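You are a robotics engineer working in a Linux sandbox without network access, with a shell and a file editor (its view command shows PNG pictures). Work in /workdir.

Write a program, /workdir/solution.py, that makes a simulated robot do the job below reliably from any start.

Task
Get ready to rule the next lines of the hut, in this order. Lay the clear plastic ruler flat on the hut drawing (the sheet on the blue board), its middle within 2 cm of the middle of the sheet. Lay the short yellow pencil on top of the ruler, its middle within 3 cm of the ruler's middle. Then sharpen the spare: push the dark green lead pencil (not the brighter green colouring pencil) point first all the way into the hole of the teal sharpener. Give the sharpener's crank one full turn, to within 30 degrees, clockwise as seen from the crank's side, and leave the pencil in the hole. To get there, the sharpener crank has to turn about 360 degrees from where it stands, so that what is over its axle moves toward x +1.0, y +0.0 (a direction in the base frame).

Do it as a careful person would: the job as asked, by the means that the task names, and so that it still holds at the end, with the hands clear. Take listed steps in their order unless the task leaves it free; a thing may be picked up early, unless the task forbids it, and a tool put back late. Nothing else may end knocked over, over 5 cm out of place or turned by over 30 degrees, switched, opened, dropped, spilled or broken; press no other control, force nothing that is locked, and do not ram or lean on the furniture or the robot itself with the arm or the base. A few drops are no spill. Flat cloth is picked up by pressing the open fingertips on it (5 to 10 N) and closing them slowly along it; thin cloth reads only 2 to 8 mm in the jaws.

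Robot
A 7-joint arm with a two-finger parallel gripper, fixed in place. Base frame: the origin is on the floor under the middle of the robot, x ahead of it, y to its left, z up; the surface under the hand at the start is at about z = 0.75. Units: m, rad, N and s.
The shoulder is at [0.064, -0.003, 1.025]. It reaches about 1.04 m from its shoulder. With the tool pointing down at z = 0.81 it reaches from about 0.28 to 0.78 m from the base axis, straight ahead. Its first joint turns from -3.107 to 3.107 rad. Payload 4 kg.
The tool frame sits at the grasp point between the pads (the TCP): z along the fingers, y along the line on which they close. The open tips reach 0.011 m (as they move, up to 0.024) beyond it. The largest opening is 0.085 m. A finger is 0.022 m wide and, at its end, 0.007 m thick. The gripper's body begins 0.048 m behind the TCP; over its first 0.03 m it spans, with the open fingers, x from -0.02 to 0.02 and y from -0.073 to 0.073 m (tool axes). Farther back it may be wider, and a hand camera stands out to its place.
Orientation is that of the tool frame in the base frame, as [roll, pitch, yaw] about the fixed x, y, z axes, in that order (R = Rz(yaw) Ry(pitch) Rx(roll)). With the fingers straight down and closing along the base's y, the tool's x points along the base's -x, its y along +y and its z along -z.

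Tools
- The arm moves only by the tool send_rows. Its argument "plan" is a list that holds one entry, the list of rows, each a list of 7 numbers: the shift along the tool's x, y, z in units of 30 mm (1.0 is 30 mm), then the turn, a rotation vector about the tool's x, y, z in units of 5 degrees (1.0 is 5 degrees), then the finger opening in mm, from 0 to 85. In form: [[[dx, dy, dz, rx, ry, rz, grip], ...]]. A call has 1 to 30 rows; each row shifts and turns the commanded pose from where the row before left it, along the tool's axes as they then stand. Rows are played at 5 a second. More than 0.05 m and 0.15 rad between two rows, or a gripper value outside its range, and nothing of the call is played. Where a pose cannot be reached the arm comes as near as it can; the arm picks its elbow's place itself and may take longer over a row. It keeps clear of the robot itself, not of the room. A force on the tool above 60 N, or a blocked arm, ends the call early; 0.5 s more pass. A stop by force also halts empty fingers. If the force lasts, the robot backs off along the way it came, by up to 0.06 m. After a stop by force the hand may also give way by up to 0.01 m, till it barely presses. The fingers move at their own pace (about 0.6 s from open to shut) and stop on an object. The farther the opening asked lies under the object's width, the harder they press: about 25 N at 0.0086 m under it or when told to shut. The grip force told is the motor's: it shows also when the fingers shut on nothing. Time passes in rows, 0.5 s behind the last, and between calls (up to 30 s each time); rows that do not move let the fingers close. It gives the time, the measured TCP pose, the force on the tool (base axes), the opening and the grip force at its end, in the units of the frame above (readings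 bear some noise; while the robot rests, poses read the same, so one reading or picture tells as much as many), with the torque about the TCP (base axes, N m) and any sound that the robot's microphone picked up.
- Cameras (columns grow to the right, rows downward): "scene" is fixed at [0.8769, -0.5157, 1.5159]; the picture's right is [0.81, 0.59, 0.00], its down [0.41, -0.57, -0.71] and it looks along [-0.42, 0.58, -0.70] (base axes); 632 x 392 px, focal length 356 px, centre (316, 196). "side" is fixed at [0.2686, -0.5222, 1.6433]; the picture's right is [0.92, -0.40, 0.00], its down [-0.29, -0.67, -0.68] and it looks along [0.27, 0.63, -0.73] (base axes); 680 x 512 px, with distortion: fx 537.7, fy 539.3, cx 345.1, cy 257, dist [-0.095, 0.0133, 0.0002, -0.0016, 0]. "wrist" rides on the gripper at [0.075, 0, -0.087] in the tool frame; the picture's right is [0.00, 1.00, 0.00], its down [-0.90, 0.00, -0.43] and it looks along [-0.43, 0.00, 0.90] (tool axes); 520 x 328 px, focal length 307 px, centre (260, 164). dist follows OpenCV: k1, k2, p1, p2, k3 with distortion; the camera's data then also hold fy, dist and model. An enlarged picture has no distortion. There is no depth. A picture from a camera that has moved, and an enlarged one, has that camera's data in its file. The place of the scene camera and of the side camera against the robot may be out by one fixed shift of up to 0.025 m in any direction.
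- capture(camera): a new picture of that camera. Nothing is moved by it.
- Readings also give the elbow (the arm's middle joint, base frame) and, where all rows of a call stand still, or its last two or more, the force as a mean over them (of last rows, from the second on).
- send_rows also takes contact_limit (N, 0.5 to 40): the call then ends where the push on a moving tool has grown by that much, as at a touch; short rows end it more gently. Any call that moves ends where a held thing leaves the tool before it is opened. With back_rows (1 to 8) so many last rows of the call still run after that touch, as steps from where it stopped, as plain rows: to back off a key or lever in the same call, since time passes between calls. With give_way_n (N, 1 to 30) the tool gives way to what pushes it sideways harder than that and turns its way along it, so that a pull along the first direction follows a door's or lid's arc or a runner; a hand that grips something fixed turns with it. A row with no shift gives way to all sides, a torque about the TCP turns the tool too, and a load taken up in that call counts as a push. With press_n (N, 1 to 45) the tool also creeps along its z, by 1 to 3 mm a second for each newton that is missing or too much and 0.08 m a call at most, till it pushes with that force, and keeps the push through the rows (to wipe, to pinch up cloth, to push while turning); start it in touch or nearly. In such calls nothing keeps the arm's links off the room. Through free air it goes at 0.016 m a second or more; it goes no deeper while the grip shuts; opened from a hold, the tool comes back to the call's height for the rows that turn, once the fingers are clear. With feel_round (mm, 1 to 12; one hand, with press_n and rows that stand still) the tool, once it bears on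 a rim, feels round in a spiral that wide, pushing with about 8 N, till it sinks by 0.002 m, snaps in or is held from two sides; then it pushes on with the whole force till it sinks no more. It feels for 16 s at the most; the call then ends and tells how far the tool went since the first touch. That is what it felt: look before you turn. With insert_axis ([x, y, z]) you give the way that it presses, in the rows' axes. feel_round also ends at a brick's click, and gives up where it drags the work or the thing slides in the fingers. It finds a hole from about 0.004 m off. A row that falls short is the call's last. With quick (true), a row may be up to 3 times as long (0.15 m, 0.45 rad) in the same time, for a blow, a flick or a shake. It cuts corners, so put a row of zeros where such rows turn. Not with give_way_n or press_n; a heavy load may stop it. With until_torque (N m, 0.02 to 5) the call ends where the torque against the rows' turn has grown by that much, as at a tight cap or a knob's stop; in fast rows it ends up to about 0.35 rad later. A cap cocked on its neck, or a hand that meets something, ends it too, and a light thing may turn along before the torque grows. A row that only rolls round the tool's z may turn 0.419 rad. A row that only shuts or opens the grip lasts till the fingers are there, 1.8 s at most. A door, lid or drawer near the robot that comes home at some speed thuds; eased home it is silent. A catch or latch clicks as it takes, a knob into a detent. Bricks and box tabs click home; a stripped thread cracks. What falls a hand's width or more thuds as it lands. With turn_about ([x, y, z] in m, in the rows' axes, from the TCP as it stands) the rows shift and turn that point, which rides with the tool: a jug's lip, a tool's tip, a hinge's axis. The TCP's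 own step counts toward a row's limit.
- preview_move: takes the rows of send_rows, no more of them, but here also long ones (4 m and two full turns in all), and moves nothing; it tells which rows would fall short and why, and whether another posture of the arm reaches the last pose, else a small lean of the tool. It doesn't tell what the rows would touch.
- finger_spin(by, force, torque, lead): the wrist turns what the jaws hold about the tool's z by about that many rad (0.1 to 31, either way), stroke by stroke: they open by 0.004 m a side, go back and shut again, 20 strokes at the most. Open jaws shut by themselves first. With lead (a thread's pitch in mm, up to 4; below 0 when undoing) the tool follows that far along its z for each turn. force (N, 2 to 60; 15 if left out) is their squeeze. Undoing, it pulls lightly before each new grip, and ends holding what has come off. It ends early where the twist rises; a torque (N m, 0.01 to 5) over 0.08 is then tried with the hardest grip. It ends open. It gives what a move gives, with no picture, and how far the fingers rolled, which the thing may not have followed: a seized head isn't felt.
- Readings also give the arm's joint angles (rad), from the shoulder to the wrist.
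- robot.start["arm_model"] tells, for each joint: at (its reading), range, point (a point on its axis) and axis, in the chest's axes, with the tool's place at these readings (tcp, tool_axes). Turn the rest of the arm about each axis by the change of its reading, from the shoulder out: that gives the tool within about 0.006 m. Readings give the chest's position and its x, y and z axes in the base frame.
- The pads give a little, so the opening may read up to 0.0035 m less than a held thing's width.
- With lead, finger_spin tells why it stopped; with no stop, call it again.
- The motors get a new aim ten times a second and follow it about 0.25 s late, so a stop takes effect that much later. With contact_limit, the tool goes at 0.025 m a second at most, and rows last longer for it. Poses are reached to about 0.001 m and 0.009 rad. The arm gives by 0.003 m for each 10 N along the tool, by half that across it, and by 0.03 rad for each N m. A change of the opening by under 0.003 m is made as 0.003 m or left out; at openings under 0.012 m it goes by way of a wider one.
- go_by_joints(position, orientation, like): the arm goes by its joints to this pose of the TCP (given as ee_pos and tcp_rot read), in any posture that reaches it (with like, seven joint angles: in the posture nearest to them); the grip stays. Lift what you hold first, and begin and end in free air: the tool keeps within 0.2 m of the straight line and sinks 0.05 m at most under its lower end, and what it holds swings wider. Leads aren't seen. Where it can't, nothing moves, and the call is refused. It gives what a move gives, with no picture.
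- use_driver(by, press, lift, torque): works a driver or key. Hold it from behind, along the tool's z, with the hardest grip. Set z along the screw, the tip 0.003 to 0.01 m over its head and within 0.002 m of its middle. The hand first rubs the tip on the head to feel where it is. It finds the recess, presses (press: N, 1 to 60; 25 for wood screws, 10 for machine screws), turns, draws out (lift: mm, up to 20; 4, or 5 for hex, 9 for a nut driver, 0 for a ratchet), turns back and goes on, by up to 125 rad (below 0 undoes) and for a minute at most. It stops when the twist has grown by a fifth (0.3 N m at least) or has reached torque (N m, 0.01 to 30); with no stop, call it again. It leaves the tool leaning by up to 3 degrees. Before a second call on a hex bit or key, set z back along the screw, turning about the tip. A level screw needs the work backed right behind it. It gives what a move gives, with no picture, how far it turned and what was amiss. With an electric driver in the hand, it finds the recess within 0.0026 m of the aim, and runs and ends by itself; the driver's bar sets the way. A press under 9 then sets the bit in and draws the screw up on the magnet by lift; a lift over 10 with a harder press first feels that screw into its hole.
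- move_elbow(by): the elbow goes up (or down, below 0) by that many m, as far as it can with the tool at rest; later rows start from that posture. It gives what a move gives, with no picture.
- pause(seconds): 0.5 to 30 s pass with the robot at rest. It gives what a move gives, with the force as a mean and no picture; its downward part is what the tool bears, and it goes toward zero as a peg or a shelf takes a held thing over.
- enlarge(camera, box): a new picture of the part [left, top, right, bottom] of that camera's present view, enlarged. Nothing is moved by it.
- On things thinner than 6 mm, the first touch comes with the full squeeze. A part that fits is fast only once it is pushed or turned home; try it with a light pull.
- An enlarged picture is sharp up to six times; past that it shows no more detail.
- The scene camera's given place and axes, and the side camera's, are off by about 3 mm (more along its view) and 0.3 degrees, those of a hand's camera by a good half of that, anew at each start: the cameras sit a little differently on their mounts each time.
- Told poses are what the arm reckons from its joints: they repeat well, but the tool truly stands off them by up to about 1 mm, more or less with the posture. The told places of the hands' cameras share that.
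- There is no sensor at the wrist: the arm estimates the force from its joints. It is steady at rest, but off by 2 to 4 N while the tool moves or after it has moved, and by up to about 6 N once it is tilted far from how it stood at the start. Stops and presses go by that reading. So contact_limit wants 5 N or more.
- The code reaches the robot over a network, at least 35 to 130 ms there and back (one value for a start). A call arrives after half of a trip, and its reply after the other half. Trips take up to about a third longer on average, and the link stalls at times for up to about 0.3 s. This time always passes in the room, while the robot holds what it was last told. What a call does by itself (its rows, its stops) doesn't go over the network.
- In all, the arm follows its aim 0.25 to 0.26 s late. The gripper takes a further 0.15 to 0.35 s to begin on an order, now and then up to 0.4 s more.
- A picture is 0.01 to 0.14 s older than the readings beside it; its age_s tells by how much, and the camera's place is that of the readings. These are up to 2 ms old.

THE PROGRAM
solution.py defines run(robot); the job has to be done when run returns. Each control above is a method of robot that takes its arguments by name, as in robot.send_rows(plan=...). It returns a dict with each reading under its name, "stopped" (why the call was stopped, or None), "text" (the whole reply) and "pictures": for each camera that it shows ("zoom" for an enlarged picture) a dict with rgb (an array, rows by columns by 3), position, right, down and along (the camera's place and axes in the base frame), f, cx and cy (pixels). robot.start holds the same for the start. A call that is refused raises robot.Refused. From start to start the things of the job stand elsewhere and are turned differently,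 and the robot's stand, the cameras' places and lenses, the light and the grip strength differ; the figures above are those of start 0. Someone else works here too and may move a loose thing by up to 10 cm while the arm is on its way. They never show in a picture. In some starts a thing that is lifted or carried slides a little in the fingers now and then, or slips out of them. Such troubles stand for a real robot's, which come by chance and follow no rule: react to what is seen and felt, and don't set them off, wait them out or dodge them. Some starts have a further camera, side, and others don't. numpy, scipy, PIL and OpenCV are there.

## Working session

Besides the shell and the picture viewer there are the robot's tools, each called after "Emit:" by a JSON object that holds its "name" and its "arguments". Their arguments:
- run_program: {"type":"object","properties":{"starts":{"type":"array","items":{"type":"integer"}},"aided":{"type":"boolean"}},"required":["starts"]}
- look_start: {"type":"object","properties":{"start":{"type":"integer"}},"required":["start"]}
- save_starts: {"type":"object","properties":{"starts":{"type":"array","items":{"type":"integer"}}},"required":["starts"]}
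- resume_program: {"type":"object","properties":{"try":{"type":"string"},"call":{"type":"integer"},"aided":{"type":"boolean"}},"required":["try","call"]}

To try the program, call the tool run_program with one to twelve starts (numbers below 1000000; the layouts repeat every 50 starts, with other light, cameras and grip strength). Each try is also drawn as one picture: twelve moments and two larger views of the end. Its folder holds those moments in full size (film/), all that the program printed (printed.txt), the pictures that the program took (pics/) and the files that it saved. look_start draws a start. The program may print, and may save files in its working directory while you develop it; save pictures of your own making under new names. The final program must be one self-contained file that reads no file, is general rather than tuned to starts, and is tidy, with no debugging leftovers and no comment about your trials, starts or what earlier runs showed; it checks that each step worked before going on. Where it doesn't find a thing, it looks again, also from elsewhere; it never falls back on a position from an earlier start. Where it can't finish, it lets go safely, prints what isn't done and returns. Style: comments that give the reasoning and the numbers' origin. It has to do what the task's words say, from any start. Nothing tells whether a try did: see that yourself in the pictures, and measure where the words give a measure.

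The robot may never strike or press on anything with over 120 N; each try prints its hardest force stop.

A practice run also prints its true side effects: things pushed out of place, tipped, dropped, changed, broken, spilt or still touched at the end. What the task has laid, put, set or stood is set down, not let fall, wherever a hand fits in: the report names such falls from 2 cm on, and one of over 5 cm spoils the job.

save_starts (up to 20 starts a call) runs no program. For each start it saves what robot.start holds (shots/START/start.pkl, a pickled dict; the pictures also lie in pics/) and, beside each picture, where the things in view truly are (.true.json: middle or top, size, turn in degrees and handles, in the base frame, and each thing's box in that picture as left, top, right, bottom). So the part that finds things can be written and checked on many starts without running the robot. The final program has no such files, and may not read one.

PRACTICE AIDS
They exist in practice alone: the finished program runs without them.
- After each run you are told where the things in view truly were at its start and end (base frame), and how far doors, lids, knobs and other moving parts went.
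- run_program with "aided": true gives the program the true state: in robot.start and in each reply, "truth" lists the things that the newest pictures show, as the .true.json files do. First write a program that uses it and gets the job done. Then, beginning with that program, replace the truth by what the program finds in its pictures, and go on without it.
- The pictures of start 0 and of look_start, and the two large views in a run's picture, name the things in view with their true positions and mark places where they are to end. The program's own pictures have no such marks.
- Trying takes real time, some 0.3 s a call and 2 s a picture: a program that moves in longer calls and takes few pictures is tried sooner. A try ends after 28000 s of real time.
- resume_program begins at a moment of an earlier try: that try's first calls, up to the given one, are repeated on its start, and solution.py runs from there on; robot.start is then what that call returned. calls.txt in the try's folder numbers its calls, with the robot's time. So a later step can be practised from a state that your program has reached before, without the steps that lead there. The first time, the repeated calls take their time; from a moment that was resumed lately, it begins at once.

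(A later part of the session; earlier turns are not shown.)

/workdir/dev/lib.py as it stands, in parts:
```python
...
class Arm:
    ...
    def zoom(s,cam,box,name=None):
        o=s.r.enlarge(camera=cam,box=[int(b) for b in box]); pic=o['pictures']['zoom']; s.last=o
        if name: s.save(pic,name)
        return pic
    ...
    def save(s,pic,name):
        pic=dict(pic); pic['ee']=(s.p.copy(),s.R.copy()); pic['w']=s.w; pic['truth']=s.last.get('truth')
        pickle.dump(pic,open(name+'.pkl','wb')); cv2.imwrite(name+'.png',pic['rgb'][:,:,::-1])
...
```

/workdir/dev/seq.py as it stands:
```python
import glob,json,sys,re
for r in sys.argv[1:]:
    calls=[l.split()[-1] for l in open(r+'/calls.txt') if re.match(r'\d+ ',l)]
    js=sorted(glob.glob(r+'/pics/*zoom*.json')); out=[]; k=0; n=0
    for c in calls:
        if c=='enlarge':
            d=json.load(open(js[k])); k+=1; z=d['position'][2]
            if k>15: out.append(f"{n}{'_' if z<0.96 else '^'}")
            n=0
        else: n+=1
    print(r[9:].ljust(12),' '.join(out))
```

Emit:
{"name": "run_program", "arguments": {"starts": [898411,792091,200858,583025,864750,245080,26978,951807,751294,917020,73759,864990]}}

```text
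start 898411: the program ran to its end; ended at 274 s after 167 calls; force stops 0; side effects: none; picture: runs/083_start898411/film.png
truly, at the start (base frame, m): clear ruler middle [0.466, 0.342, 0.751], turned 0.0 degrees; green writing pad top [0.66, 0.548, 0.763], turned -90.0 degrees; short yellow pencil middle [0.288, 0.554, 0.754], turned -90.0 degrees; green soft lead pencil middle [0.338, 0.071, 0.754], turned 81.0 degrees; hole of the pencil sharpener top [0.65, -0.146, 0.824], turned -90.0 degrees; sharpener crank middle [0.65, -0.197, 0.8], turned to 0.0 degrees (shut 0.0, open 360.0); long set square middle [0.599, -0.016, 0.751], turned -86.0 degrees; even-sided set square middle [0.683, 0.114, 0.751], turned -86.0 degrees; shavings drawer middle [0.65, -0.136, 0.768], slid to 0.0 (shut 0.0, open 0.05); white eraser middle [0.58, 0.295, 0.756], turned -65.0 degrees; protractor middle [0.686, 0.247, 0.751], turned -98.0 degrees
truly, at the end (base frame, m): clear ruler middle [0.652, 0.55, 0.764], turned 0.0 degrees; green writing pad top [0.66, 0.548, 0.763], turned -90.0 degrees; short yellow pencil middle [0.645, 0.549, 0.768], turned -179.0 degrees; green soft lead pencil middle [0.649, -0.071, 0.821], turned -89.0 degrees; hole of the pencil sharpener top [0.65, -0.146, 0.824], turned -90.0 degrees; sharpener crank middle [0.648, -0.197, 0.8], turned to 365.0 degrees (shut 0.0, open 360.0); long set square middle [0.599, -0.016, 0.751], turned -86.0 degrees; shavings drawer middle [0.65, -0.136, 0.768], slid to 0.0 (shut 0.0, open 0.05); even-sided set square middle [0.683, 0.114, 0.751], turned -86.0 degrees; red wax crayon middle [0.833, 0.01, 0.759], turned -2.0 degrees; green wax crayon middle [0.833, -0.036, 0.759], turned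 0.0 degrees; yellow wax crayon middle [0.837, -0.013, 0.759], turned 2.0 degrees; blue wax crayon middle [0.837, -0.059, 0.759], turned -2.0 degrees; brown wax crayon middle [0.833, -0.082, 0.759], turned 2.0 degrees; orange crayon tray middle [0.835, -0.05, 0.757], turned -90.0 degrees; red coloured pencil middle [0.785, 0.169, 0.758], turned 89.0 degrees
truly, parts that move: sharpener crank turns from 0 (shut) to 360 (open) degrees: 0 at the start, 0 to 365.1 on the way, 365 at the end; shavings drawer slides from 0 (shut) to 50 (open) mm: 0 at the start, 0 to 0 on the way, 0 at the end; ink pad lid turns from 0 (shut) to 170 (open) degrees: 170 at the start, 170 to 170 on the way, 170 at the end; lamp shade turns from -50 (shut) to 50 (open) degrees: -0 at the start, -0 to -0 on the way, -0 at the end
Done. The ruler lies 2 mm from the sheet's middle and the yellow pencil 2 mm from the ruler's; the green pencil is all the way in and the crank has turned 363 degrees.

start 792091: the program ran to its end; ended at 261 s after 146 calls; force stops 0; side effects: none; picture: runs/083_start792091/film.png
truly, at the start (base frame, m): clear ruler middle [0.447, 0.573, 0.751], turned 0.0 degrees; green writing pad top [0.66, 0.648, 0.763], turned -90.0 degrees; short yellow pencil middle [0.472, 0.654, 0.754], turned -90.0 degrees; green soft lead pencil middle [0.385, 0.261, 0.754], turned -167.0 degrees; hole of the pencil sharpener top [0.65, -0.046, 0.824], turned -90.0 degrees; sharpener crank middle [0.65, -0.097, 0.8], turned to 0.0 degrees (shut 0.0, open 360.0); ink pad middle [0.684, -0.41, 0.855], turned -90.0 degrees; ink pad lid middle [0.759, -0.41, 0.867], turned to 170.0 degrees (shut 0.0, open 170.0); long set square middle [0.599, 0.084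, 0.751], turned -86.0 degrees
truly, at the end (base frame, m): clear ruler middle [0.656, 0.651, 0.764], turned 48.0 degrees; green writing pad top [0.66, 0.648, 0.763], turned -90.0 degrees; short yellow pencil middle [0.653, 0.644, 0.768], turned -131.0 degrees; green soft lead pencil middle [0.65, 0.029, 0.821], turned -91.0 degrees; hole of the pencil sharpener top [0.65, -0.046, 0.824], turned -90.0 degrees; sharpener crank middle [0.648, -0.097, 0.8], turned to 363.8 degrees (shut 0.0, open 360.0); long set square middle [0.599, 0.084, 0.751], turned -86.0 degrees; shavings drawer middle [0.65, -0.036, 0.768], slid to 0.0 (shut 0.0, open 0.05); even-sided set square middle [0.683, 0.215, 0.751], turned -86.0 degrees; red wax crayon middle [0.833, 0.11, 0.759], turned -2.0 degrees; green wax crayon middle [0.833, 0.064, 0.759], turned 0.0 degrees; yellow wax crayon middle [0.837, 0.087, 0.759], turned 2.0 degrees; blue wax crayon middle [0.837, 0.041, 0.759], turned -2.0 degrees; brown wax crayon middle [0.833, 0.018, 0.759], turned 2.0 degrees; orange crayon tray middle [0.835, 0.05, 0.757], turned -90.0 degrees; pink wax crayon middle [0.837, -0.005, 0.759], turned 0.0 degrees
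truly, parts that move: sharpener crank turns from 0 (shut) to 360 (open) degrees: 0 at the start, -0.8 to 364 on the way, 363.8 at the end; ink pad lid turns from 0 (shut) to 170 (open) degrees: 170 at the start, 170 to 170 on the way, 170 at the end; shavings drawer slides from 0 (shut) to 50 (open) mm: 0 at the start, 0 to 0 on the way, 0 at the end; lamp shade turns from -50 (shut) to 50 (open) degrees: -0 at the start, -0 to -0 on the way, -0 at the end; dial turns from 0 (shut) to 355 (open) degrees: 0 at the start, 0 to 0 on the way, 0 at the end
Done. The ruler lies 3 mm from the sheet's middle and the yellow pencil 1 mm from the ruler's; the green pencil is all the way in and the crank has turned 363 degrees.

start 200858: the program ran to its end; ended at 234 s after 135 calls; force stops 0; side effects: none; picture: runs/083_start200858/film.png
truly, at the start (base frame, m): clear ruler middle [0.368, 0.206, 0.751], turned 0.0 degrees; green writing pad top [0.66, 0.548, 0.763], turned -90.0 degrees; short yellow pencil middle [0.494, 0.318, 0.754], turned -90.0 degrees; green soft lead pencil middle [0.428, 0.054, 0.754], turned -142.0 degrees; hole of the pencil sharpener top [0.65, -0.146, 0.824], turned -90.0 degrees; sharpener crank middle [0.65, -0.197, 0.8], turned to 0.0 degrees (shut 0.0, open 360.0)
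truly, at the end (base frame, m): clear ruler middle [0.658, 0.548, 0.764], turned 0.0 degrees; green writing pad top [0.66, 0.548, 0.763], turned -90.0 degrees; short yellow pencil middle [0.656, 0.549, 0.768], turned 180.0 degrees; green soft lead pencil middle [0.651, -0.071, 0.821], turned -91.0 degrees; hole of the pencil sharpener top [0.65, -0.146, 0.824], turned -90.0 degrees; sharpener crank middle [0.648, -0.197, 0.8], turned to 364.7 degrees (shut 0.0, open 360.0); long set square middle [0.599, -0.016, 0.751], turned -86.0 degrees; shavings drawer middle [0.65, -0.136, 0.768], slid to 0.0 (shut 0.0, open 0.05); even-sided set square middle [0.683, 0.115, 0.751], turned -86.0 degrees; red wax crayon middle [0.833, 0.01, 0.759], turned -2.0 degrees; green wax crayon middle [0.833, -0.036, 0.759], turned 0.0 degrees; yellow wax crayon middle [0.837, -0.013, 0.759], turned 2.0 degrees; blue wax crayon middle [0.837, -0.059, 0.759], turned -2.0 degrees; brown wax crayon middle [0.833, -0.082, 0.759], turned 2.0 degrees; red coloured pencil middle [0.785, 0.169, 0.758], turned 89.0 degrees; orange crayon tray middle [0.835, -0.05, 0.757], turned -90.0 degrees
truly, parts that move: sharpener crank turns from 0 (shut) to 360 (open) degrees: 0 at the start, -1 to 364.9 on the way, 364.7 at the end; ink pad lid turns from 0 (shut) to 170 (open) degrees: 170 at the start, 170 to 170 on the way, 170 at the end; shavings drawer slides from 0 (shut) to 50 (open) mm: 0 at the start, 0 to 0 on the way, 0 at the end; right table drawer slides from 0 (shut) to 320 (open) mm: 0 at the start, 0 to 0 on the way, 0 at the end
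Done. The ruler lies 3 mm from the sheet's middle and the yellow pencil 4 mm from the ruler's; the green pencil is all the way in and the crank has turned 366 degrees.

start 583025: the program ran to its end; ended at 232 s after 140 calls; force stops 0; side effects: none; picture: runs/083_start583025/film.png
truly, at the start (base frame, m): clear ruler middle [0.266, 0.497, 0.751], turned 0.0 degrees; green writing pad top [0.61, 0.498, 0.763], turned -90.0 degrees; short yellow pencil middle [0.352, 0.573, 0.754], turned -90.0 degrees; green soft lead pencil middle [0.318, 0.066, 0.754], turned -98.0 degrees; hole of the pencil sharpener top [0.6, -0.196, 0.824], turned -90.0 degrees; sharpener crank middle [0.6, -0.247, 0.8], turned to 0.0 degrees (shut 0.0, open 360.0); long set square middle [0.549, -0.066, 0.751], turned -86.0 degrees; shavings drawer middle [0.6, -0.186, 0.768], slid to 0.0 (shut 0.0, open 0.05); even-sided set square middle [0.633, 0.064, 0.751], turned -86.0 degrees
truly, at the end (base frame, m): clear ruler middle [0.603, 0.501, 0.764], turned 0.0 degrees; green writing pad top [0.61, 0.498, 0.763], turned -90.0 degrees; short yellow pencil middle [0.607, 0.505, 0.768], turned 0.0 degrees; green soft lead pencil middle [0.601, -0.121, 0.821], turned -91.0 degrees; hole of the pencil sharpener top [0.6, -0.196, 0.824], turned -90.0 degrees; sharpener crank middle [0.6, -0.247, 0.8], turned to 361.0 degrees (shut 0.0, open 360.0); long set square middle [0.549, -0.066, 0.751], turned -86.0 degrees; shavings drawer middle [0.6, -0.186, 0.768], slid to 0.0 (shut 0.0, open 0.05); even-sided set square middle [0.633, 0.064, 0.751], turned -86.0 degrees; red wax crayon middle [0.783, -0.04, 0.759], turned -2.0 degrees; green wax crayon middle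 [0.783, -0.086, 0.759], turned 0.0 degrees; yellow wax crayon middle [0.787, -0.063, 0.759], turned 2.0 degrees; blue wax crayon middle [0.787, -0.109, 0.759], turned -2.0 degrees; red coloured pencil middle [0.735, 0.119, 0.758], turned 89.0 degrees; brown wax crayon middle [0.783, -0.132, 0.759], turned 2.0 degrees; orange crayon tray middle [0.785, -0.1, 0.757], turned -90.0 degrees
truly, parts that move: sharpener crank turns from 0 (shut) to 360 (open) degrees: 0 at the start, -4.2 to 361 on the way, 361 at the end; shavings drawer slides from 0 (shut) to 50 (open) mm: 0 at the start, 0 to 0 on the way, 0 at the end; ink pad lid turns from 0 (shut) to 170 (open) degrees: 170 at the start, 170 to 170 on the way, 170 at the end; lamp shade turns from -50 (shut) to 50 (open) degrees: -0 at the start, -0 to -0 on the way, -0 at the end
Done. The ruler lies 3 mm from the sheet's middle and the yellow pencil 4 mm from the ruler's; the green pencil is all the way in and the crank has turned 363 degrees.

start 864750: the program ran to its end; ended at 258 s after 141 calls; force stops 0; side effects: none; picture: runs/083_start864750/film.png
truly, at the start (base frame, m): clear ruler middle [0.433, 0.156, 0.751], turned 0.0 degrees; green writing pad top [0.66, 0.498, 0.763], turned -90.0 degrees; short yellow pencil middle [0.376, 0.661, 0.754], turned -90.0 degrees; green soft lead pencil middle [0.342, -0.043, 0.754], turned -87.0 degrees; hole of the pencil sharpener top [0.65, -0.196, 0.824], turned -90.0 degrees; sharpener crank middle [0.65, -0.247, 0.8], turned to 0.0 degrees (shut 0.0, open 360.0); long set square middle [0.599, -0.066, 0.751], turned -86.0 degrees; shavings drawer middle [0.65, -0.186, 0.768], slid to 0.0 (shut 0.0, open 0.05); even-sided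 set square middle [0.683, 0.064, 0.751], turned -86.0 degrees; brown wax crayon middle [0.833, -0.132, 0.759], turned 2.0 degrees; green wax crayon middle [0.833, -0.086, 0.759], turned 0.0 degrees; blue wax crayon middle [0.837, -0.109, 0.759], turned -2.0 degrees; pink wax crayon middle [0.837, -0.155, 0.759], turned 0.0 degrees; yellow wax crayon middle [0.837, -0.063, 0.759], turned 2.0 degrees; red wax crayon middle [0.833, -0.04, 0.759], turned -2.0 degrees; orange crayon tray middle [0.835, -0.1, 0.757], turned -90.0 degrees
truly, at the end (base frame, m): clear ruler middle [0.654, 0.5, 0.764], turned 0.0 degrees; green writing pad top [0.66, 0.498, 0.763], turned -90.0 degrees; short yellow pencil middle [0.652, 0.5, 0.768], turned 178.0 degrees; green soft lead pencil middle [0.649, -0.121, 0.821], turned -89.0 degrees; hole of the pencil sharpener top [0.65, -0.196, 0.824], turned -90.0 degrees; sharpener crank middle [0.649, -0.247, 0.8], turned to 361.5 degrees (shut 0.0, open 360.0); long set square middle [0.599, -0.066, 0.751], turned -86.0 degrees; shavings drawer middle [0.65, -0.186, 0.768], slid to 0.0 (shut 0.0, open 0.05); even-sided set square middle [0.683, 0.064, 0.751], turned -86.0 degrees; red wax crayon middle [0.833, -0.04, 0.759], turned -2.0 degrees; green wax crayon middle [0.833, -0.086, 0.759], turned 0.0 degrees; yellow wax crayon middle [0.837, -0.063, 0.759], turned 2.0 degrees; blue wax crayon middle [0.837, -0.109, 0.759], turned -2.0 degrees; brown wax crayon middle [0.833, -0.132, 0.759], turned 2.0 degrees; red coloured pencil middle [0.785, 0.119, 0.758], turned 89.0 degrees; orange crayon tray middle [0.835, -0.1, 0.757], turned -90.0 degrees
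truly, parts that move: sharpener crank turns from 0 (shut) to 360 (open) degrees: 0 at the start, -2.2 to 361.6 on the way, 361.5 at the end; shavings drawer slides from 0 (shut) to 50 (open) mm: 0 at the start, 0 to 0 on the way, 0 at the end; lamp shade turns from -50 (shut) to 50 (open) degrees: -0 at the start, -0 to -0 on the way, -0 at the end; ink pad lid turns from 0 (shut) to 170 (open) degrees: 170 at the start, 170 to 170 on the way, 170 at the end
Done. The ruler lies 1 mm from the sheet's middle and the yellow pencil 4 mm from the ruler's; the green pencil is all the way in and the crank has turned 363 degrees.

start 245080: the program ran to its end; ended at 345 s after 211 calls; force stops 0; side effects: none; picture: runs/083_start245080/film.png
truly, at the start (base frame, m): clear ruler middle [0.425, 0.07, 0.751], turned 0.0 degrees; green writing pad top [0.61, 0.398, 0.763], turned -90.0 degrees; short yellow pencil middle [0.302, 0.319, 0.754], turned -90.0 degrees; green soft lead pencil middle [0.35, -0.023, 0.754], turned 31.0 degrees; hole of the pencil sharpener top [0.6, -0.296, 0.824], turned -90.0 degrees; sharpener crank middle [0.6, -0.347, 0.8], turned to 0.0 degrees (shut 0.0, open 360.0)
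truly, at the end (base frame, m): clear ruler middle [0.606, 0.399, 0.764], turned -1.0 degrees; green writing pad top [0.61, 0.398, 0.763], turned -90.0 degrees; short yellow pencil middle [0.602, 0.4, 0.768], turned 180.0 degrees; green soft lead pencil middle [0.6, -0.221, 0.821], turned -89.0 degrees; hole of the pencil sharpener top [0.6, -0.296, 0.824], turned -90.0 degrees; sharpener crank middle [0.599, -0.347, 0.8], turned to 362.5 degrees (shut 0.0, open 360.0); long set square middle [0.549, -0.166, 0.751], turned -86.0 degrees; even-sided set square middle [0.633, -0.035, 0.751], turned -86.0 degrees; shavings drawer middle [0.6, -0.286, 0.768], slid to 0.0 (shut 0.0, open 0.05); red wax crayon middle [0.783, -0.14, 0.759], turned -2.0 degrees; yellow wax crayon middle [0.787, -0.163, 0.759], turned 2.0 degrees; green wax crayon middle [0.783, -0.186, 0.759], turned 0.0 degrees; red coloured pencil middle [0.735, 0.019, 0.758], turned 89.0 degrees; blue wax crayon middle [0.787, -0.209, 0.759], turned -2.0 degrees; brown wax crayon middle [0.783, -0.232, 0.759], turned 2.0 degrees; orange crayon tray middle [0.785, -0.2, 0.757], turned -90.0 degrees
truly, parts that move: sharpener crank turns from 0 (shut) to 360 (open) degrees: 0 at the start, 0 to 362.7 on the way, 362.5 at the end; shavings drawer slides from 0 (shut) to 50 (open) mm: 0 at the start, 0 to 0 on the way, 0 at the end; lamp shade turns from -50 (shut) to 50 (open) degrees: -0 at the start, -0 to -0 on the way, -0 at the end; ink pad lid turns from 0 (shut) to 170 (open) degrees: 170 at the start, 170 to 170 on the way, 170 at the end
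Done. The ruler lies 1 mm from the sheet's middle and the yellow pencil 3 mm from the ruler's; the green pencil is all the way in and the crank has turned 360 degrees.

start 26978: the program ran to its end; ended at 243 s after 139 calls; force stops 0; side effects: none; picture: runs/083_start26978/film.png
truly, at the start (base frame, m): clear ruler middle [0.417, 0.175, 0.751], turned 0.0 degrees; green writing pad top [0.61, 0.398, 0.763], turned -90.0 degrees; short yellow pencil middle [0.397, 0.297, 0.754], turned -90.0 degrees; green soft lead pencil middle [0.303, -0.123, 0.754], turned -27.0 degrees; hole of the pencil sharpener top [0.6, -0.296, 0.824], turned -90.0 degrees; sharpener crank middle [0.6, -0.347, 0.8], turned to 0.0 degrees (shut 0.0, open 360.0); long set square middle [0.549, -0.166, 0.751], turned -86.0 degrees; shavings drawer middle [0.6, -0.286, 0.768], slid to 0.0 (shut 0.0, open 0.05); even-sided set square middle [0.633, -0.036, 0.751], turned -86.0 degrees; white eraser middle [0.53, 0.145, 0.756], turned -65.0 degrees
truly, at the end (base frame, m): clear ruler middle [0.605, 0.401, 0.764], turned -1.0 degrees; green writing pad top [0.61, 0.398, 0.763], turned -90.0 degrees; short yellow pencil middle [0.6, 0.402, 0.768], turned 180.0 degrees; green soft lead pencil middle [0.6, -0.221, 0.821], turned -90.0 degrees; hole of the pencil sharpener top [0.6, -0.296, 0.824], turned -90.0 degrees; sharpener crank middle [0.597, -0.347, 0.8], turned to 366.9 degrees (shut 0.0, open 360.0); long set square middle [0.549, -0.166, 0.751], turned -86.0 degrees; even-sided set square middle [0.633, -0.036, 0.751], turned -86.0 degrees; shavings drawer middle [0.6, -0.286, 0.768], slid to 0.0 (shut 0.0, open 0.05); red wax crayon middle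 [0.783, -0.14, 0.759], turned -2.0 degrees; yellow wax crayon middle [0.787, -0.163, 0.759], turned 2.0 degrees; green wax crayon middle [0.783, -0.186, 0.759], turned 0.0 degrees; red coloured pencil middle [0.735, 0.019, 0.758], turned 89.0 degrees; blue wax crayon middle [0.787, -0.209, 0.759], turned -2.0 degrees; brown wax crayon middle [0.783, -0.232, 0.759], turned 2.0 degrees; orange coloured pencil middle [0.754, 0.012, 0.758], turned 90.0 degrees
truly, parts that move: sharpener crank turns from 0 (shut) to 360 (open) degrees: 0 at the start, 0 to 366.9 on the way, 366.9 at the end; shavings drawer slides from 0 (shut) to 50 (open) mm: 0 at the start, 0 to 0 on the way, 0 at the end; lamp shade turns from -50 (shut) to 50 (open) degrees: -0 at the start, -0 to -0 on the way, -0 at the end
Done. The ruler lies 1 mm from the sheet's middle and the yellow pencil 2 mm from the ruler's; the green pencil is all the way in and the crank has turned 366 degrees.

start 951807: the program ran to its end; ended at 240 s after 146 calls; force stops 0; side effects: none; picture: runs/083_start951807/film.png
truly, at the start (base frame, m): clear ruler middle [0.437, 0.319, 0.751], turned 0.0 degrees; green writing pad top [0.66, 0.548, 0.763], turned -90.0 degrees; short yellow pencil middle [0.313, 0.578, 0.754], turned -90.0 degrees; green soft lead pencil middle [0.308, 0.103, 0.754], turned -134.0 degrees; hole of the pencil sharpener top [0.65, -0.146, 0.824], turned -90.0 degrees; sharpener crank middle [0.65, -0.197, 0.8], turned to 0.0 degrees (shut 0.0, open 360.0); white eraser middle [0.58, 0.295, 0.756], turned -65.0 degrees; long set square middle [0.599, -0.016, 0.751], turned -86.0 degrees; even-sided set square middle [0.683, 0.114, 0.751], turned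 -86.0 degrees; protractor middle [0.686, 0.247, 0.751], turned -98.0 degrees
truly, at the end (base frame, m): clear ruler middle [0.654, 0.547, 0.764], turned 0.0 degrees; green writing pad top [0.66, 0.548, 0.763], turned -90.0 degrees; short yellow pencil middle [0.65, 0.546, 0.768], turned -180.0 degrees; green soft lead pencil middle [0.65, -0.071, 0.821], turned -89.0 degrees; hole of the pencil sharpener top [0.65, -0.146, 0.824], turned -90.0 degrees; sharpener crank middle [0.648, -0.197, 0.8], turned to 365.1 degrees (shut 0.0, open 360.0); long set square middle [0.599, -0.016, 0.751], turned -86.0 degrees; shavings drawer middle [0.65, -0.136, 0.768], slid to 0.0 (shut 0.0, open 0.05); even-sided set square middle [0.683, 0.114, 0.751], turned -86.0 degrees; red wax crayon middle [0.833, 0.01, 0.759], turned -2.0 degrees; green wax crayon middle [0.833, -0.036, 0.759], turned 0.0 degrees; yellow wax crayon middle [0.837, -0.013, 0.759], turned 2.0 degrees; blue wax crayon middle [0.837, -0.059, 0.759], turned -2.0 degrees; brown wax crayon middle [0.833, -0.082, 0.759], turned 2.0 degrees; orange crayon tray middle [0.835, -0.05, 0.757], turned -90.0 degrees; red coloured pencil middle [0.785, 0.169, 0.758], turned 89.0 degrees
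truly, parts that move: sharpener crank turns from 0 (shut) to 360 (open) degrees: 0 at the start, 0 to 365.3 on the way, 365.1 at the end; shavings drawer slides from 0 (shut) to 50 (open) mm: 0 at the start, 0 to 0 on the way, 0 at the end; ink pad lid turns from 0 (shut) to 170 (open) degrees: 170 at the start, 170 to 170 on the way, 170 at the end; lamp shade turns from -50 (shut) to 50 (open) degrees: -0 at the start, -0 to -0 on the way, -0 at the end
Done. The ruler lies 4 mm from the sheet's middle and the yellow pencil 1 mm from the ruler's; the green pencil is all the way in and the crank has turned 363 degrees.

start 751294: the program ran to its end; ended at 231 s after 144 calls; force stops 0; side effects: none; picture: runs/083_start751294/film.png
truly, at the start (base frame, m): clear ruler middle [0.285, 0.171, 0.751], turned 0.0 degrees; green writing pad top [0.61, 0.398, 0.763], turned -90.0 degrees; short yellow pencil middle [0.393, 0.336, 0.754], turned -90.0 degrees; green soft lead pencil middle [0.258, -0.109, 0.754], turned -42.0 degrees; hole of the pencil sharpener top [0.6, -0.296, 0.824], turned -90.0 degrees; sharpener crank middle [0.6, -0.347, 0.8], turned to 0.0 degrees (shut 0.0, open 360.0); long set square middle [0.549, -0.166, 0.751], turned -86.0 degrees; shavings drawer middle [0.6, -0.286, 0.768], slid to 0.0 (shut 0.0, open 0.05); even-sided set square middle [0.633, -0.035, 0.751], turned -86.0 degrees
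truly, at the end (base frame, m): clear ruler middle [0.604, 0.4, 0.764], turned 0.0 degrees; green writing pad top [0.61, 0.398, 0.763], turned -90.0 degrees; short yellow pencil middle [0.602, 0.399, 0.768], turned 179.0 degrees; green soft lead pencil middle [0.601, -0.221, 0.822], turned -91.0 degrees; hole of the pencil sharpener top [0.6, -0.296, 0.824], turned -90.0 degrees; sharpener crank middle [0.6, -0.347, 0.8], turned to 360.9 degrees (shut 0.0, open 360.0); long set square middle [0.549, -0.166, 0.751], turned -86.0 degrees; even-sided set square middle [0.633, -0.035, 0.751], turned -86.0 degrees; shavings drawer middle [0.6, -0.286, 0.768], slid to 0.0 (shut 0.0, open 0.05); red wax crayon middle [0.783, -0.14, 0.759], turned -2.0 degrees; yellow wax crayon middle [0.787, -0.163, 0.759], turned 2.0 degrees; green wax crayon middle [0.783, -0.186, 0.759], turned 0.0 degrees; red coloured pencil middle [0.735, 0.019, 0.758], turned 89.0 degrees; blue wax crayon middle [0.787, -0.209, 0.759], turned -2.0 degrees; brown wax crayon middle [0.783, -0.232, 0.759], turned 2.0 degrees; orange crayon tray middle [0.785, -0.2, 0.757], turned -90.0 degrees
truly, parts that move: sharpener crank turns from 0 (shut) to 360 (open) degrees: 0 at the start, -3.5 to 360.9 on the way, 360.9 at the end; shavings drawer slides from 0 (shut) to 50 (open) mm: 0 at the start, 0 to 0 on the way, 0 at the end; lamp shade turns from -50 (shut) to 50 (open) degrees: -0 at the start, -0 to -0 on the way, -0 at the end
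Done. The ruler lies 1 mm from the sheet's middle and the yellow pencil 6 mm from the ruler's; the green pencil is all the way in and the crank has turned 360 degrees.

start 917020: the program ran to its end; ended at 234 s after 139 calls; force stops 0; side effects: none; picture: runs/083_start917020/film.png
truly, at the start (base frame, m): clear ruler middle [0.375, 0.627, 0.751], turned 0.0 degrees; green writing pad top [0.66, 0.548, 0.763], turned -90.0 degrees; short yellow pencil middle [0.457, 0.352, 0.754], turned -90.0 degrees; green soft lead pencil middle [0.369, 0.054, 0.754], turned 72.0 degrees; hole of the pencil sharpener top [0.65, -0.146, 0.824], turned -90.0 degrees; sharpener crank middle [0.65, -0.197, 0.8], turned to 0.0 degrees (shut 0.0, open 360.0); long set square middle [0.599, -0.016, 0.751], turned -86.0 degrees; ink pad middle [0.684, -0.51, 0.855], turned -90.0 degrees; pink wax crayon middle [0.837, -0.105, 0.759], turned 0.0 degrees; brown wax crayon middle [0.833, -0.082, 0.759], turned 2.0 degrees; blue wax crayon middle [0.837, -0.059, 0.759], turned -2.0 degrees; ink pad lid middle [0.759, -0.51, 0.867], turned to 170.0 degrees (shut 0.0, open 170.0)
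truly, at the end (base frame, m): clear ruler middle [0.654, 0.548, 0.764], turned 0.0 degrees; green writing pad top [0.66, 0.548, 0.763], turned -90.0 degrees; short yellow pencil middle [0.651, 0.547, 0.768], turned -179.0 degrees; green soft lead pencil middle [0.649, -0.071, 0.821], turned -89.0 degrees; hole of the pencil sharpener top [0.65, -0.146, 0.824], turned -90.0 degrees; sharpener crank middle [0.649, -0.197, 0.8], turned to 363.4 degrees (shut 0.0, open 360.0); long set square middle [0.599, -0.016, 0.751], turned -86.0 degrees; shavings drawer middle [0.65, -0.136, 0.768], slid to 0.0 (shut 0.0, open 0.05); even-sided set square middle [0.683, 0.115, 0.751], turned -86.0 degrees; red wax crayon middle [0.833, 0.01, 0.759], turned -2.0 degrees; green wax crayon middle [0.833, -0.036, 0.759], turned 0.0 degrees; yellow wax crayon middle [0.837, -0.013, 0.759], turned 2.0 degrees; blue wax crayon middle [0.837, -0.059, 0.759], turned -2.0 degrees; brown wax crayon middle [0.833, -0.082, 0.759], turned 2.0 degrees; red coloured pencil middle [0.785, 0.169, 0.758], turned 89.0 degrees; orange crayon tray middle [0.835, -0.05, 0.757], turned -90.0 degrees
truly, parts that move: sharpener crank turns from 0 (shut) to 360 (open) degrees: 0 at the start, -1.4 to 363.4 on the way, 363.4 at the end; ink pad lid turns from 0 (shut) to 170 (open) degrees: 170 at the start, 170 to 170 on the way, 170 at the end; shavings drawer slides from 0 (shut) to 50 (open) mm: 0 at the start, 0 to 0 on the way, 0 at the end; lamp shade turns from -50 (shut) to 50 (open) degrees: -0 at the start, -0 to -0 on the way, -0 at the end
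Done. The ruler lies 1 mm from the sheet's middle and the yellow pencil 4 mm from the ruler's; the green pencil is all the way in and the crank has turned 363 degrees.

start 73759: the program ran to its end; ended at 228 s after 129 calls; force stops 0; side effects: none; picture: runs/083_start73759/film.png
truly, at the start (base frame, m): clear ruler middle [0.52, 0.061, 0.751], turned -45.0 degrees; green writing pad top [0.924, -0.008, 0.763], turned -135.0 degrees; short yellow pencil middle [0.718, 0.214, 0.754], turned -135.0 degrees; green soft lead pencil middle [0.442, -0.209, 0.754], turned -126.0 degrees; hole of the pencil sharpener top [0.427, -0.492, 0.824], turned -135.0 degrees; sharpener crank middle [0.391, -0.528, 0.8], turned to 0.0 degrees (shut 0.0, open 360.0)
truly, at the end (base frame, m): clear ruler middle [0.923, -0.004, 0.764], turned -1.0 degrees; green writing pad top [0.924, -0.008, 0.763], turned -135.0 degrees; short yellow pencil middle [0.919, -0.003, 0.768], turned 178.0 degrees; green soft lead pencil middle [0.481, -0.439, 0.821], turned -136.0 degrees; hole of the pencil sharpener top [0.427, -0.492, 0.824], turned -135.0 degrees; sharpener crank middle [0.391, -0.528, 0.8], turned to 360.7 degrees (shut 0.0, open 360.0); long set square middle [0.483, -0.364, 0.751], turned -131.0 degrees; shavings drawer middle [0.434, -0.485, 0.768], slid to 0.0 (shut 0.0, open 0.05); even-sided set square middle [0.635, -0.331, 0.751], turned -131.0 degrees; red wax crayon middle [0.667, -0.511, 0.759], turned -47.0 degrees; green wax crayon middle [0.634, -0.544, 0.759], turned -45.0 degrees; yellow wax crayon middle [0.653, -0.53, 0.759], turned -43.0 degrees; blue wax crayon middle [0.621, -0.563, 0.759], turned -47.0 degrees; brown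 wax crayon middle [0.602, -0.576, 0.759], turned -43.0 degrees; orange crayon tray middle [0.626, -0.555, 0.757], turned -135.0 degrees; red coloured pencil middle [0.745, -0.365, 0.758], turned 44.0 degrees
truly, parts that move: sharpener crank turns from 0 (shut) to 360 (open) degrees: 0 at the start, 0 to 360.7 on the way, 360.7 at the end; right table drawer slides from 0 (shut) to 320 (open) mm: 0 at the start, 0 to 0 on the way, 0 at the end; shavings drawer slides from 0 (shut) to 50 (open) mm: 0 at the start, 0 to 0 on the way, 0 at the end; lamp shade turns from -50 (shut) to 50 (open) degrees: -0 at the start, -0 to -0 on the way, -0 at the end; ink pad lid turns from 0 (shut) to 170 (open) degrees: 170 at the start, 170 to 170 on the way, 170 at the end
Done. The ruler lies 1 mm from the sheet's middle and the yellow pencil 4 mm from the ruler's; the green pencil is all the way in and the crank has turned 363 degrees.

start 864990: the program ran to its end; ended at 282 s after 154 calls; force stops 0; side effects: none; picture: runs/083_start864990/film.png
truly, at the start (base frame, m): clear ruler middle [0.312, 0.156, 0.751], turned 0.0 degrees; green writing pad top [0.61, 0.498, 0.763], turned -90.0 degrees; short yellow pencil middle [0.215, 0.528, 0.754], turned -90.0 degrees; green soft lead pencil middle [0.301, 0.026, 0.754], turned 147.0 degrees; hole of the pencil sharpener top [0.6, -0.196, 0.824], turned -90.0 degrees; sharpener crank middle [0.6, -0.247, 0.8], turned to 0.0 degrees (shut 0.0, open 360.0); long set square middle [0.549, -0.066, 0.751], turned -86.0 degrees; ink pad middle [0.634, -0.56, 0.855], turned -90.0 degrees; pink wax crayon middle [0.787, -0.155, 0.759], turned 0.0 degrees; brown wax crayon middle [0.783,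 -0.132, 0.759], turned 2.0 degrees
truly, at the end (base frame, m): clear ruler middle [0.604, 0.502, 0.764], turned 0.0 degrees; green writing pad top [0.61, 0.498, 0.763], turned -90.0 degrees; short yellow pencil middle [0.613, 0.496, 0.768], turned 0.0 degrees; green soft lead pencil middle [0.6, -0.121, 0.821], turned -90.0 degrees; hole of the pencil sharpener top [0.6, -0.196, 0.824], turned -90.0 degrees; sharpener crank middle [0.598, -0.247, 0.8], turned to 365.6 degrees (shut 0.0, open 360.0); long set square middle [0.549, -0.066, 0.751], turned -86.0 degrees; shavings drawer middle [0.6, -0.186, 0.768], slid to 0.0 (shut 0.0, open 0.05); even-sided set square middle [0.633, 0.065, 0.751], turned -86.0 degrees; red wax crayon middle [0.783, -0.04, 0.759], turned -2.0 degrees; green wax crayon middle [0.783, -0.086, 0.759], turned 0.0 degrees; yellow wax crayon middle [0.787, -0.063, 0.759], turned 2.0 degrees; blue wax crayon middle [0.787, -0.109, 0.759], turned -2.0 degrees; red coloured pencil middle [0.735, 0.119, 0.758], turned 89.0 degrees; brown wax crayon middle [0.783, -0.132, 0.759], turned 2.0 degrees; orange crayon tray middle [0.785, -0.1, 0.757], turned -90.0 degrees
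truly, parts that move: sharpener crank turns from 0 (shut) to 360 (open) degrees: 0 at the start, 0 to 365.6 on the way, 365.6 at the end; ink pad lid turns from 0 (shut) to 170 (open) degrees: 170 at the start, 170 to 170 on the way, 170 at the end; shavings drawer slides from 0 (shut) to 50 (open) mm: 0 at the start, 0 to 0 on the way, 0 at the end
Done. The ruler lies 1 mm from the sheet's middle and the yellow pencil 3 mm from the ruler's; the green pencil is all the way in and the crank has turned 363 degrees.
```

```bash
cd /workdir && python3 dev/seq.py runs/083_*; cat > dev/strip.py <<'E'
import sys,glob
from PIL import Image, ImageDraw
r=sys.argv[1]; a,b=int(sys.argv[2]),int(sys.argv[3])
fs=sorted(glob.glob(r+'/pics/*zoom.png'))[15:][a:b]
W,H=256,162;C=5
m=Image.new('RGB',(W*C,H*((len(fs)+C-1)//C)))
for k,f in enumerate(fs):
    i=Image.open(f).resize((W,H)); ImageDraw.Draw(i).text((3,3),str(a+k),fill=(255,255,0)); m.paste(i,((k%C)*W,(k//C)*H))
m.save(sys.argv[4])
E
python3 dev/strip.py runs/083_start245080 0 45 /tmp/s1.png
```

```text
start200858  1^ 2_ 5^ 3_ 15^ 1^ 1^ 2_ 6_ 6^ 1^ 1^ 2_ 11_ 6^ 1^ 15^ 1^ 1^ 1^ 1^
start245080  1^ 2_ 5^ 2_ 5^ 2_ 5^ 2_ 5^ 2_ 5^ 2_ 6^ 2_ 5^ 2_ 5^ 2_ 5^ 2_ 12^ 1^ 1^ 3_ 6_ 7^ 1^ 1^ 1^ 1^ 4_ 9_ 6^ 1^ 15^ 1^ 1^ 1^ 1^
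start26978   1^ 2_ 5^ 2_ 5^ 3_ 12^ 1^ 1^ 2_ 6_ 6^ 1^ 1^ 4_ 8_ 6^ 1^ 14^ 1^ 1^ 1^ 1^
start583025  1^ 2_ 5^ 2_ 13^ 1^ 1^ 3_ 6_ 7^ 1^ 1^ 1^ 1^ 1^ 2_ 12_ 6^ 1^ 14^ 1^ 1^ 1^ 1^
start73759   1^ 2_ 5^ 2_ 12^ 1^ 1^ 2_ 6_ 6^ 1^ 1^ 3_ 9_ 6^ 1^ 14^ 1^ 1^ 1^ 1^
start751294  1^ 2_ 5^ 3_ 12^ 1^ 1^ 2_ 4^ 1^ 2_ 8_ 8^ 1^ 1^ 2_ 9_ 6^ 1^ 15^ 1^ 1^ 1^ 1^
start792091  1^ 1^ 2_ 5^ 2_ 5^ 2_ 12^ 1^ 1^ 1^ 2_ 7_ 9^ 1^ 1^ 2_ 10_ 6^ 1^ 14^ 1^ 1^ 1^ 1^
start864750  1^ 2_ 5^ 2_ 5^ 2_ 12^ 1^ 1^ 2_ 7_ 6^ 1^ 1^ 1^ 1^ 2_ 8_ 6^ 1^ 14^ 1^ 1^ 1^ 1^
start864990  1^ 2_ 5^ 4_ 13^ 1^ 1^ 2_ 11^ 1^ 3_ 6_ 6^ 1^ 1^ 1^ 2_ 11_ 6^ 1^ 14^ 1^ 1^ 1^ 1^
start898411  1^ 1^ 2_ 4^ 1^ 1^ 2_ 5^ 3_ 12^ 1^ 1^ 2_ 11^ 4_ 6_ 8^ 1^ 1^ 3_ 12_ 6^ 1^ 15^ 1^ 1^ 1^ 1^
start917020  1^ 2_ 5^ 3_ 12^ 1^ 1^ 2_ 6_ 6^ 1^ 1^ 1^ 1^ 2_ 12_ 6^ 1^ 16^ 1^ 1^ 1^ 1^
start951807  1^ 1^ 2_ 5^ 2_ 5^ 3_ 14^ 1^ 1^ 4_ 6_ 6^ 1^ 1^ 2_ 11_ 6^ 1^ 14^ 1^ 1^ 1^ 1^
```

View /tmp/s1.png

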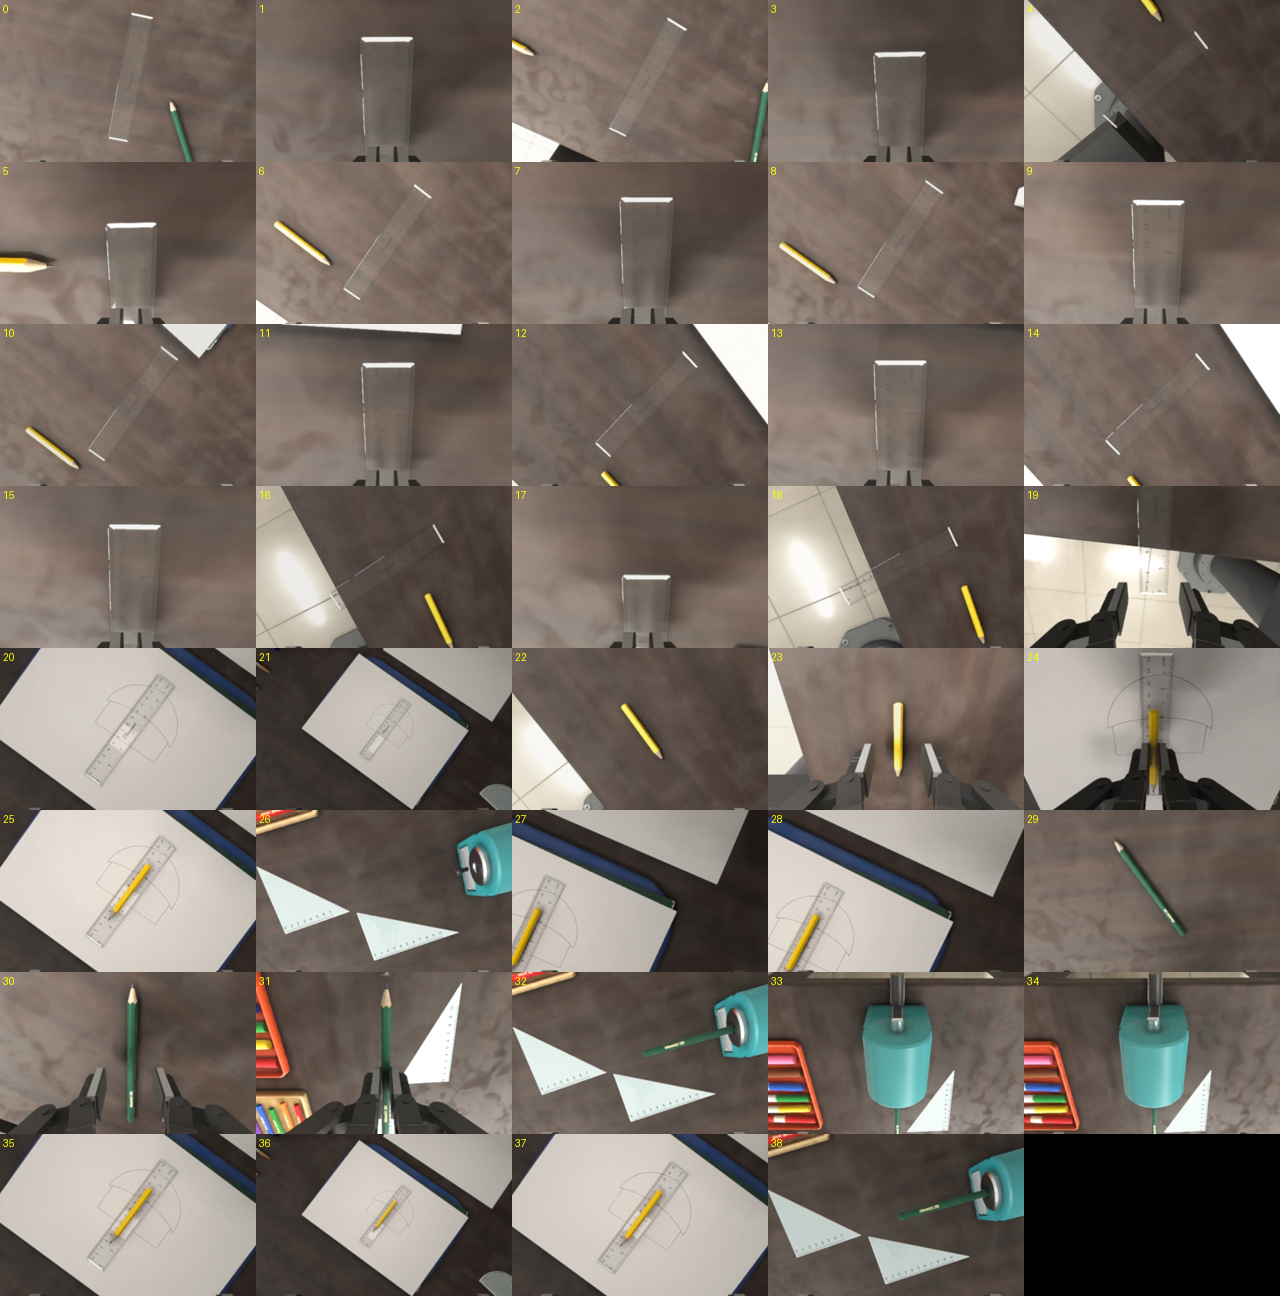

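```bash
cd /workdir && python3 dev/strip.py runs/083_start864990 6 11 /tmp/a.png; python3 dev/strip.py runs/083_start898411 11 16 /tmp/b.png; python3 dev/strip.py runs/083_start751294 6 11 /tmp/c.png; python3 -c "
from PIL import Image
m=Image.new('RGB',(1280,486))
for k,f in enumerate('abc'): m.paste(Image.open(f'/tmp/{f}.png'),(0,162*k))
m.save('/tmp/s2.png')"
```

```text
(no output)
```

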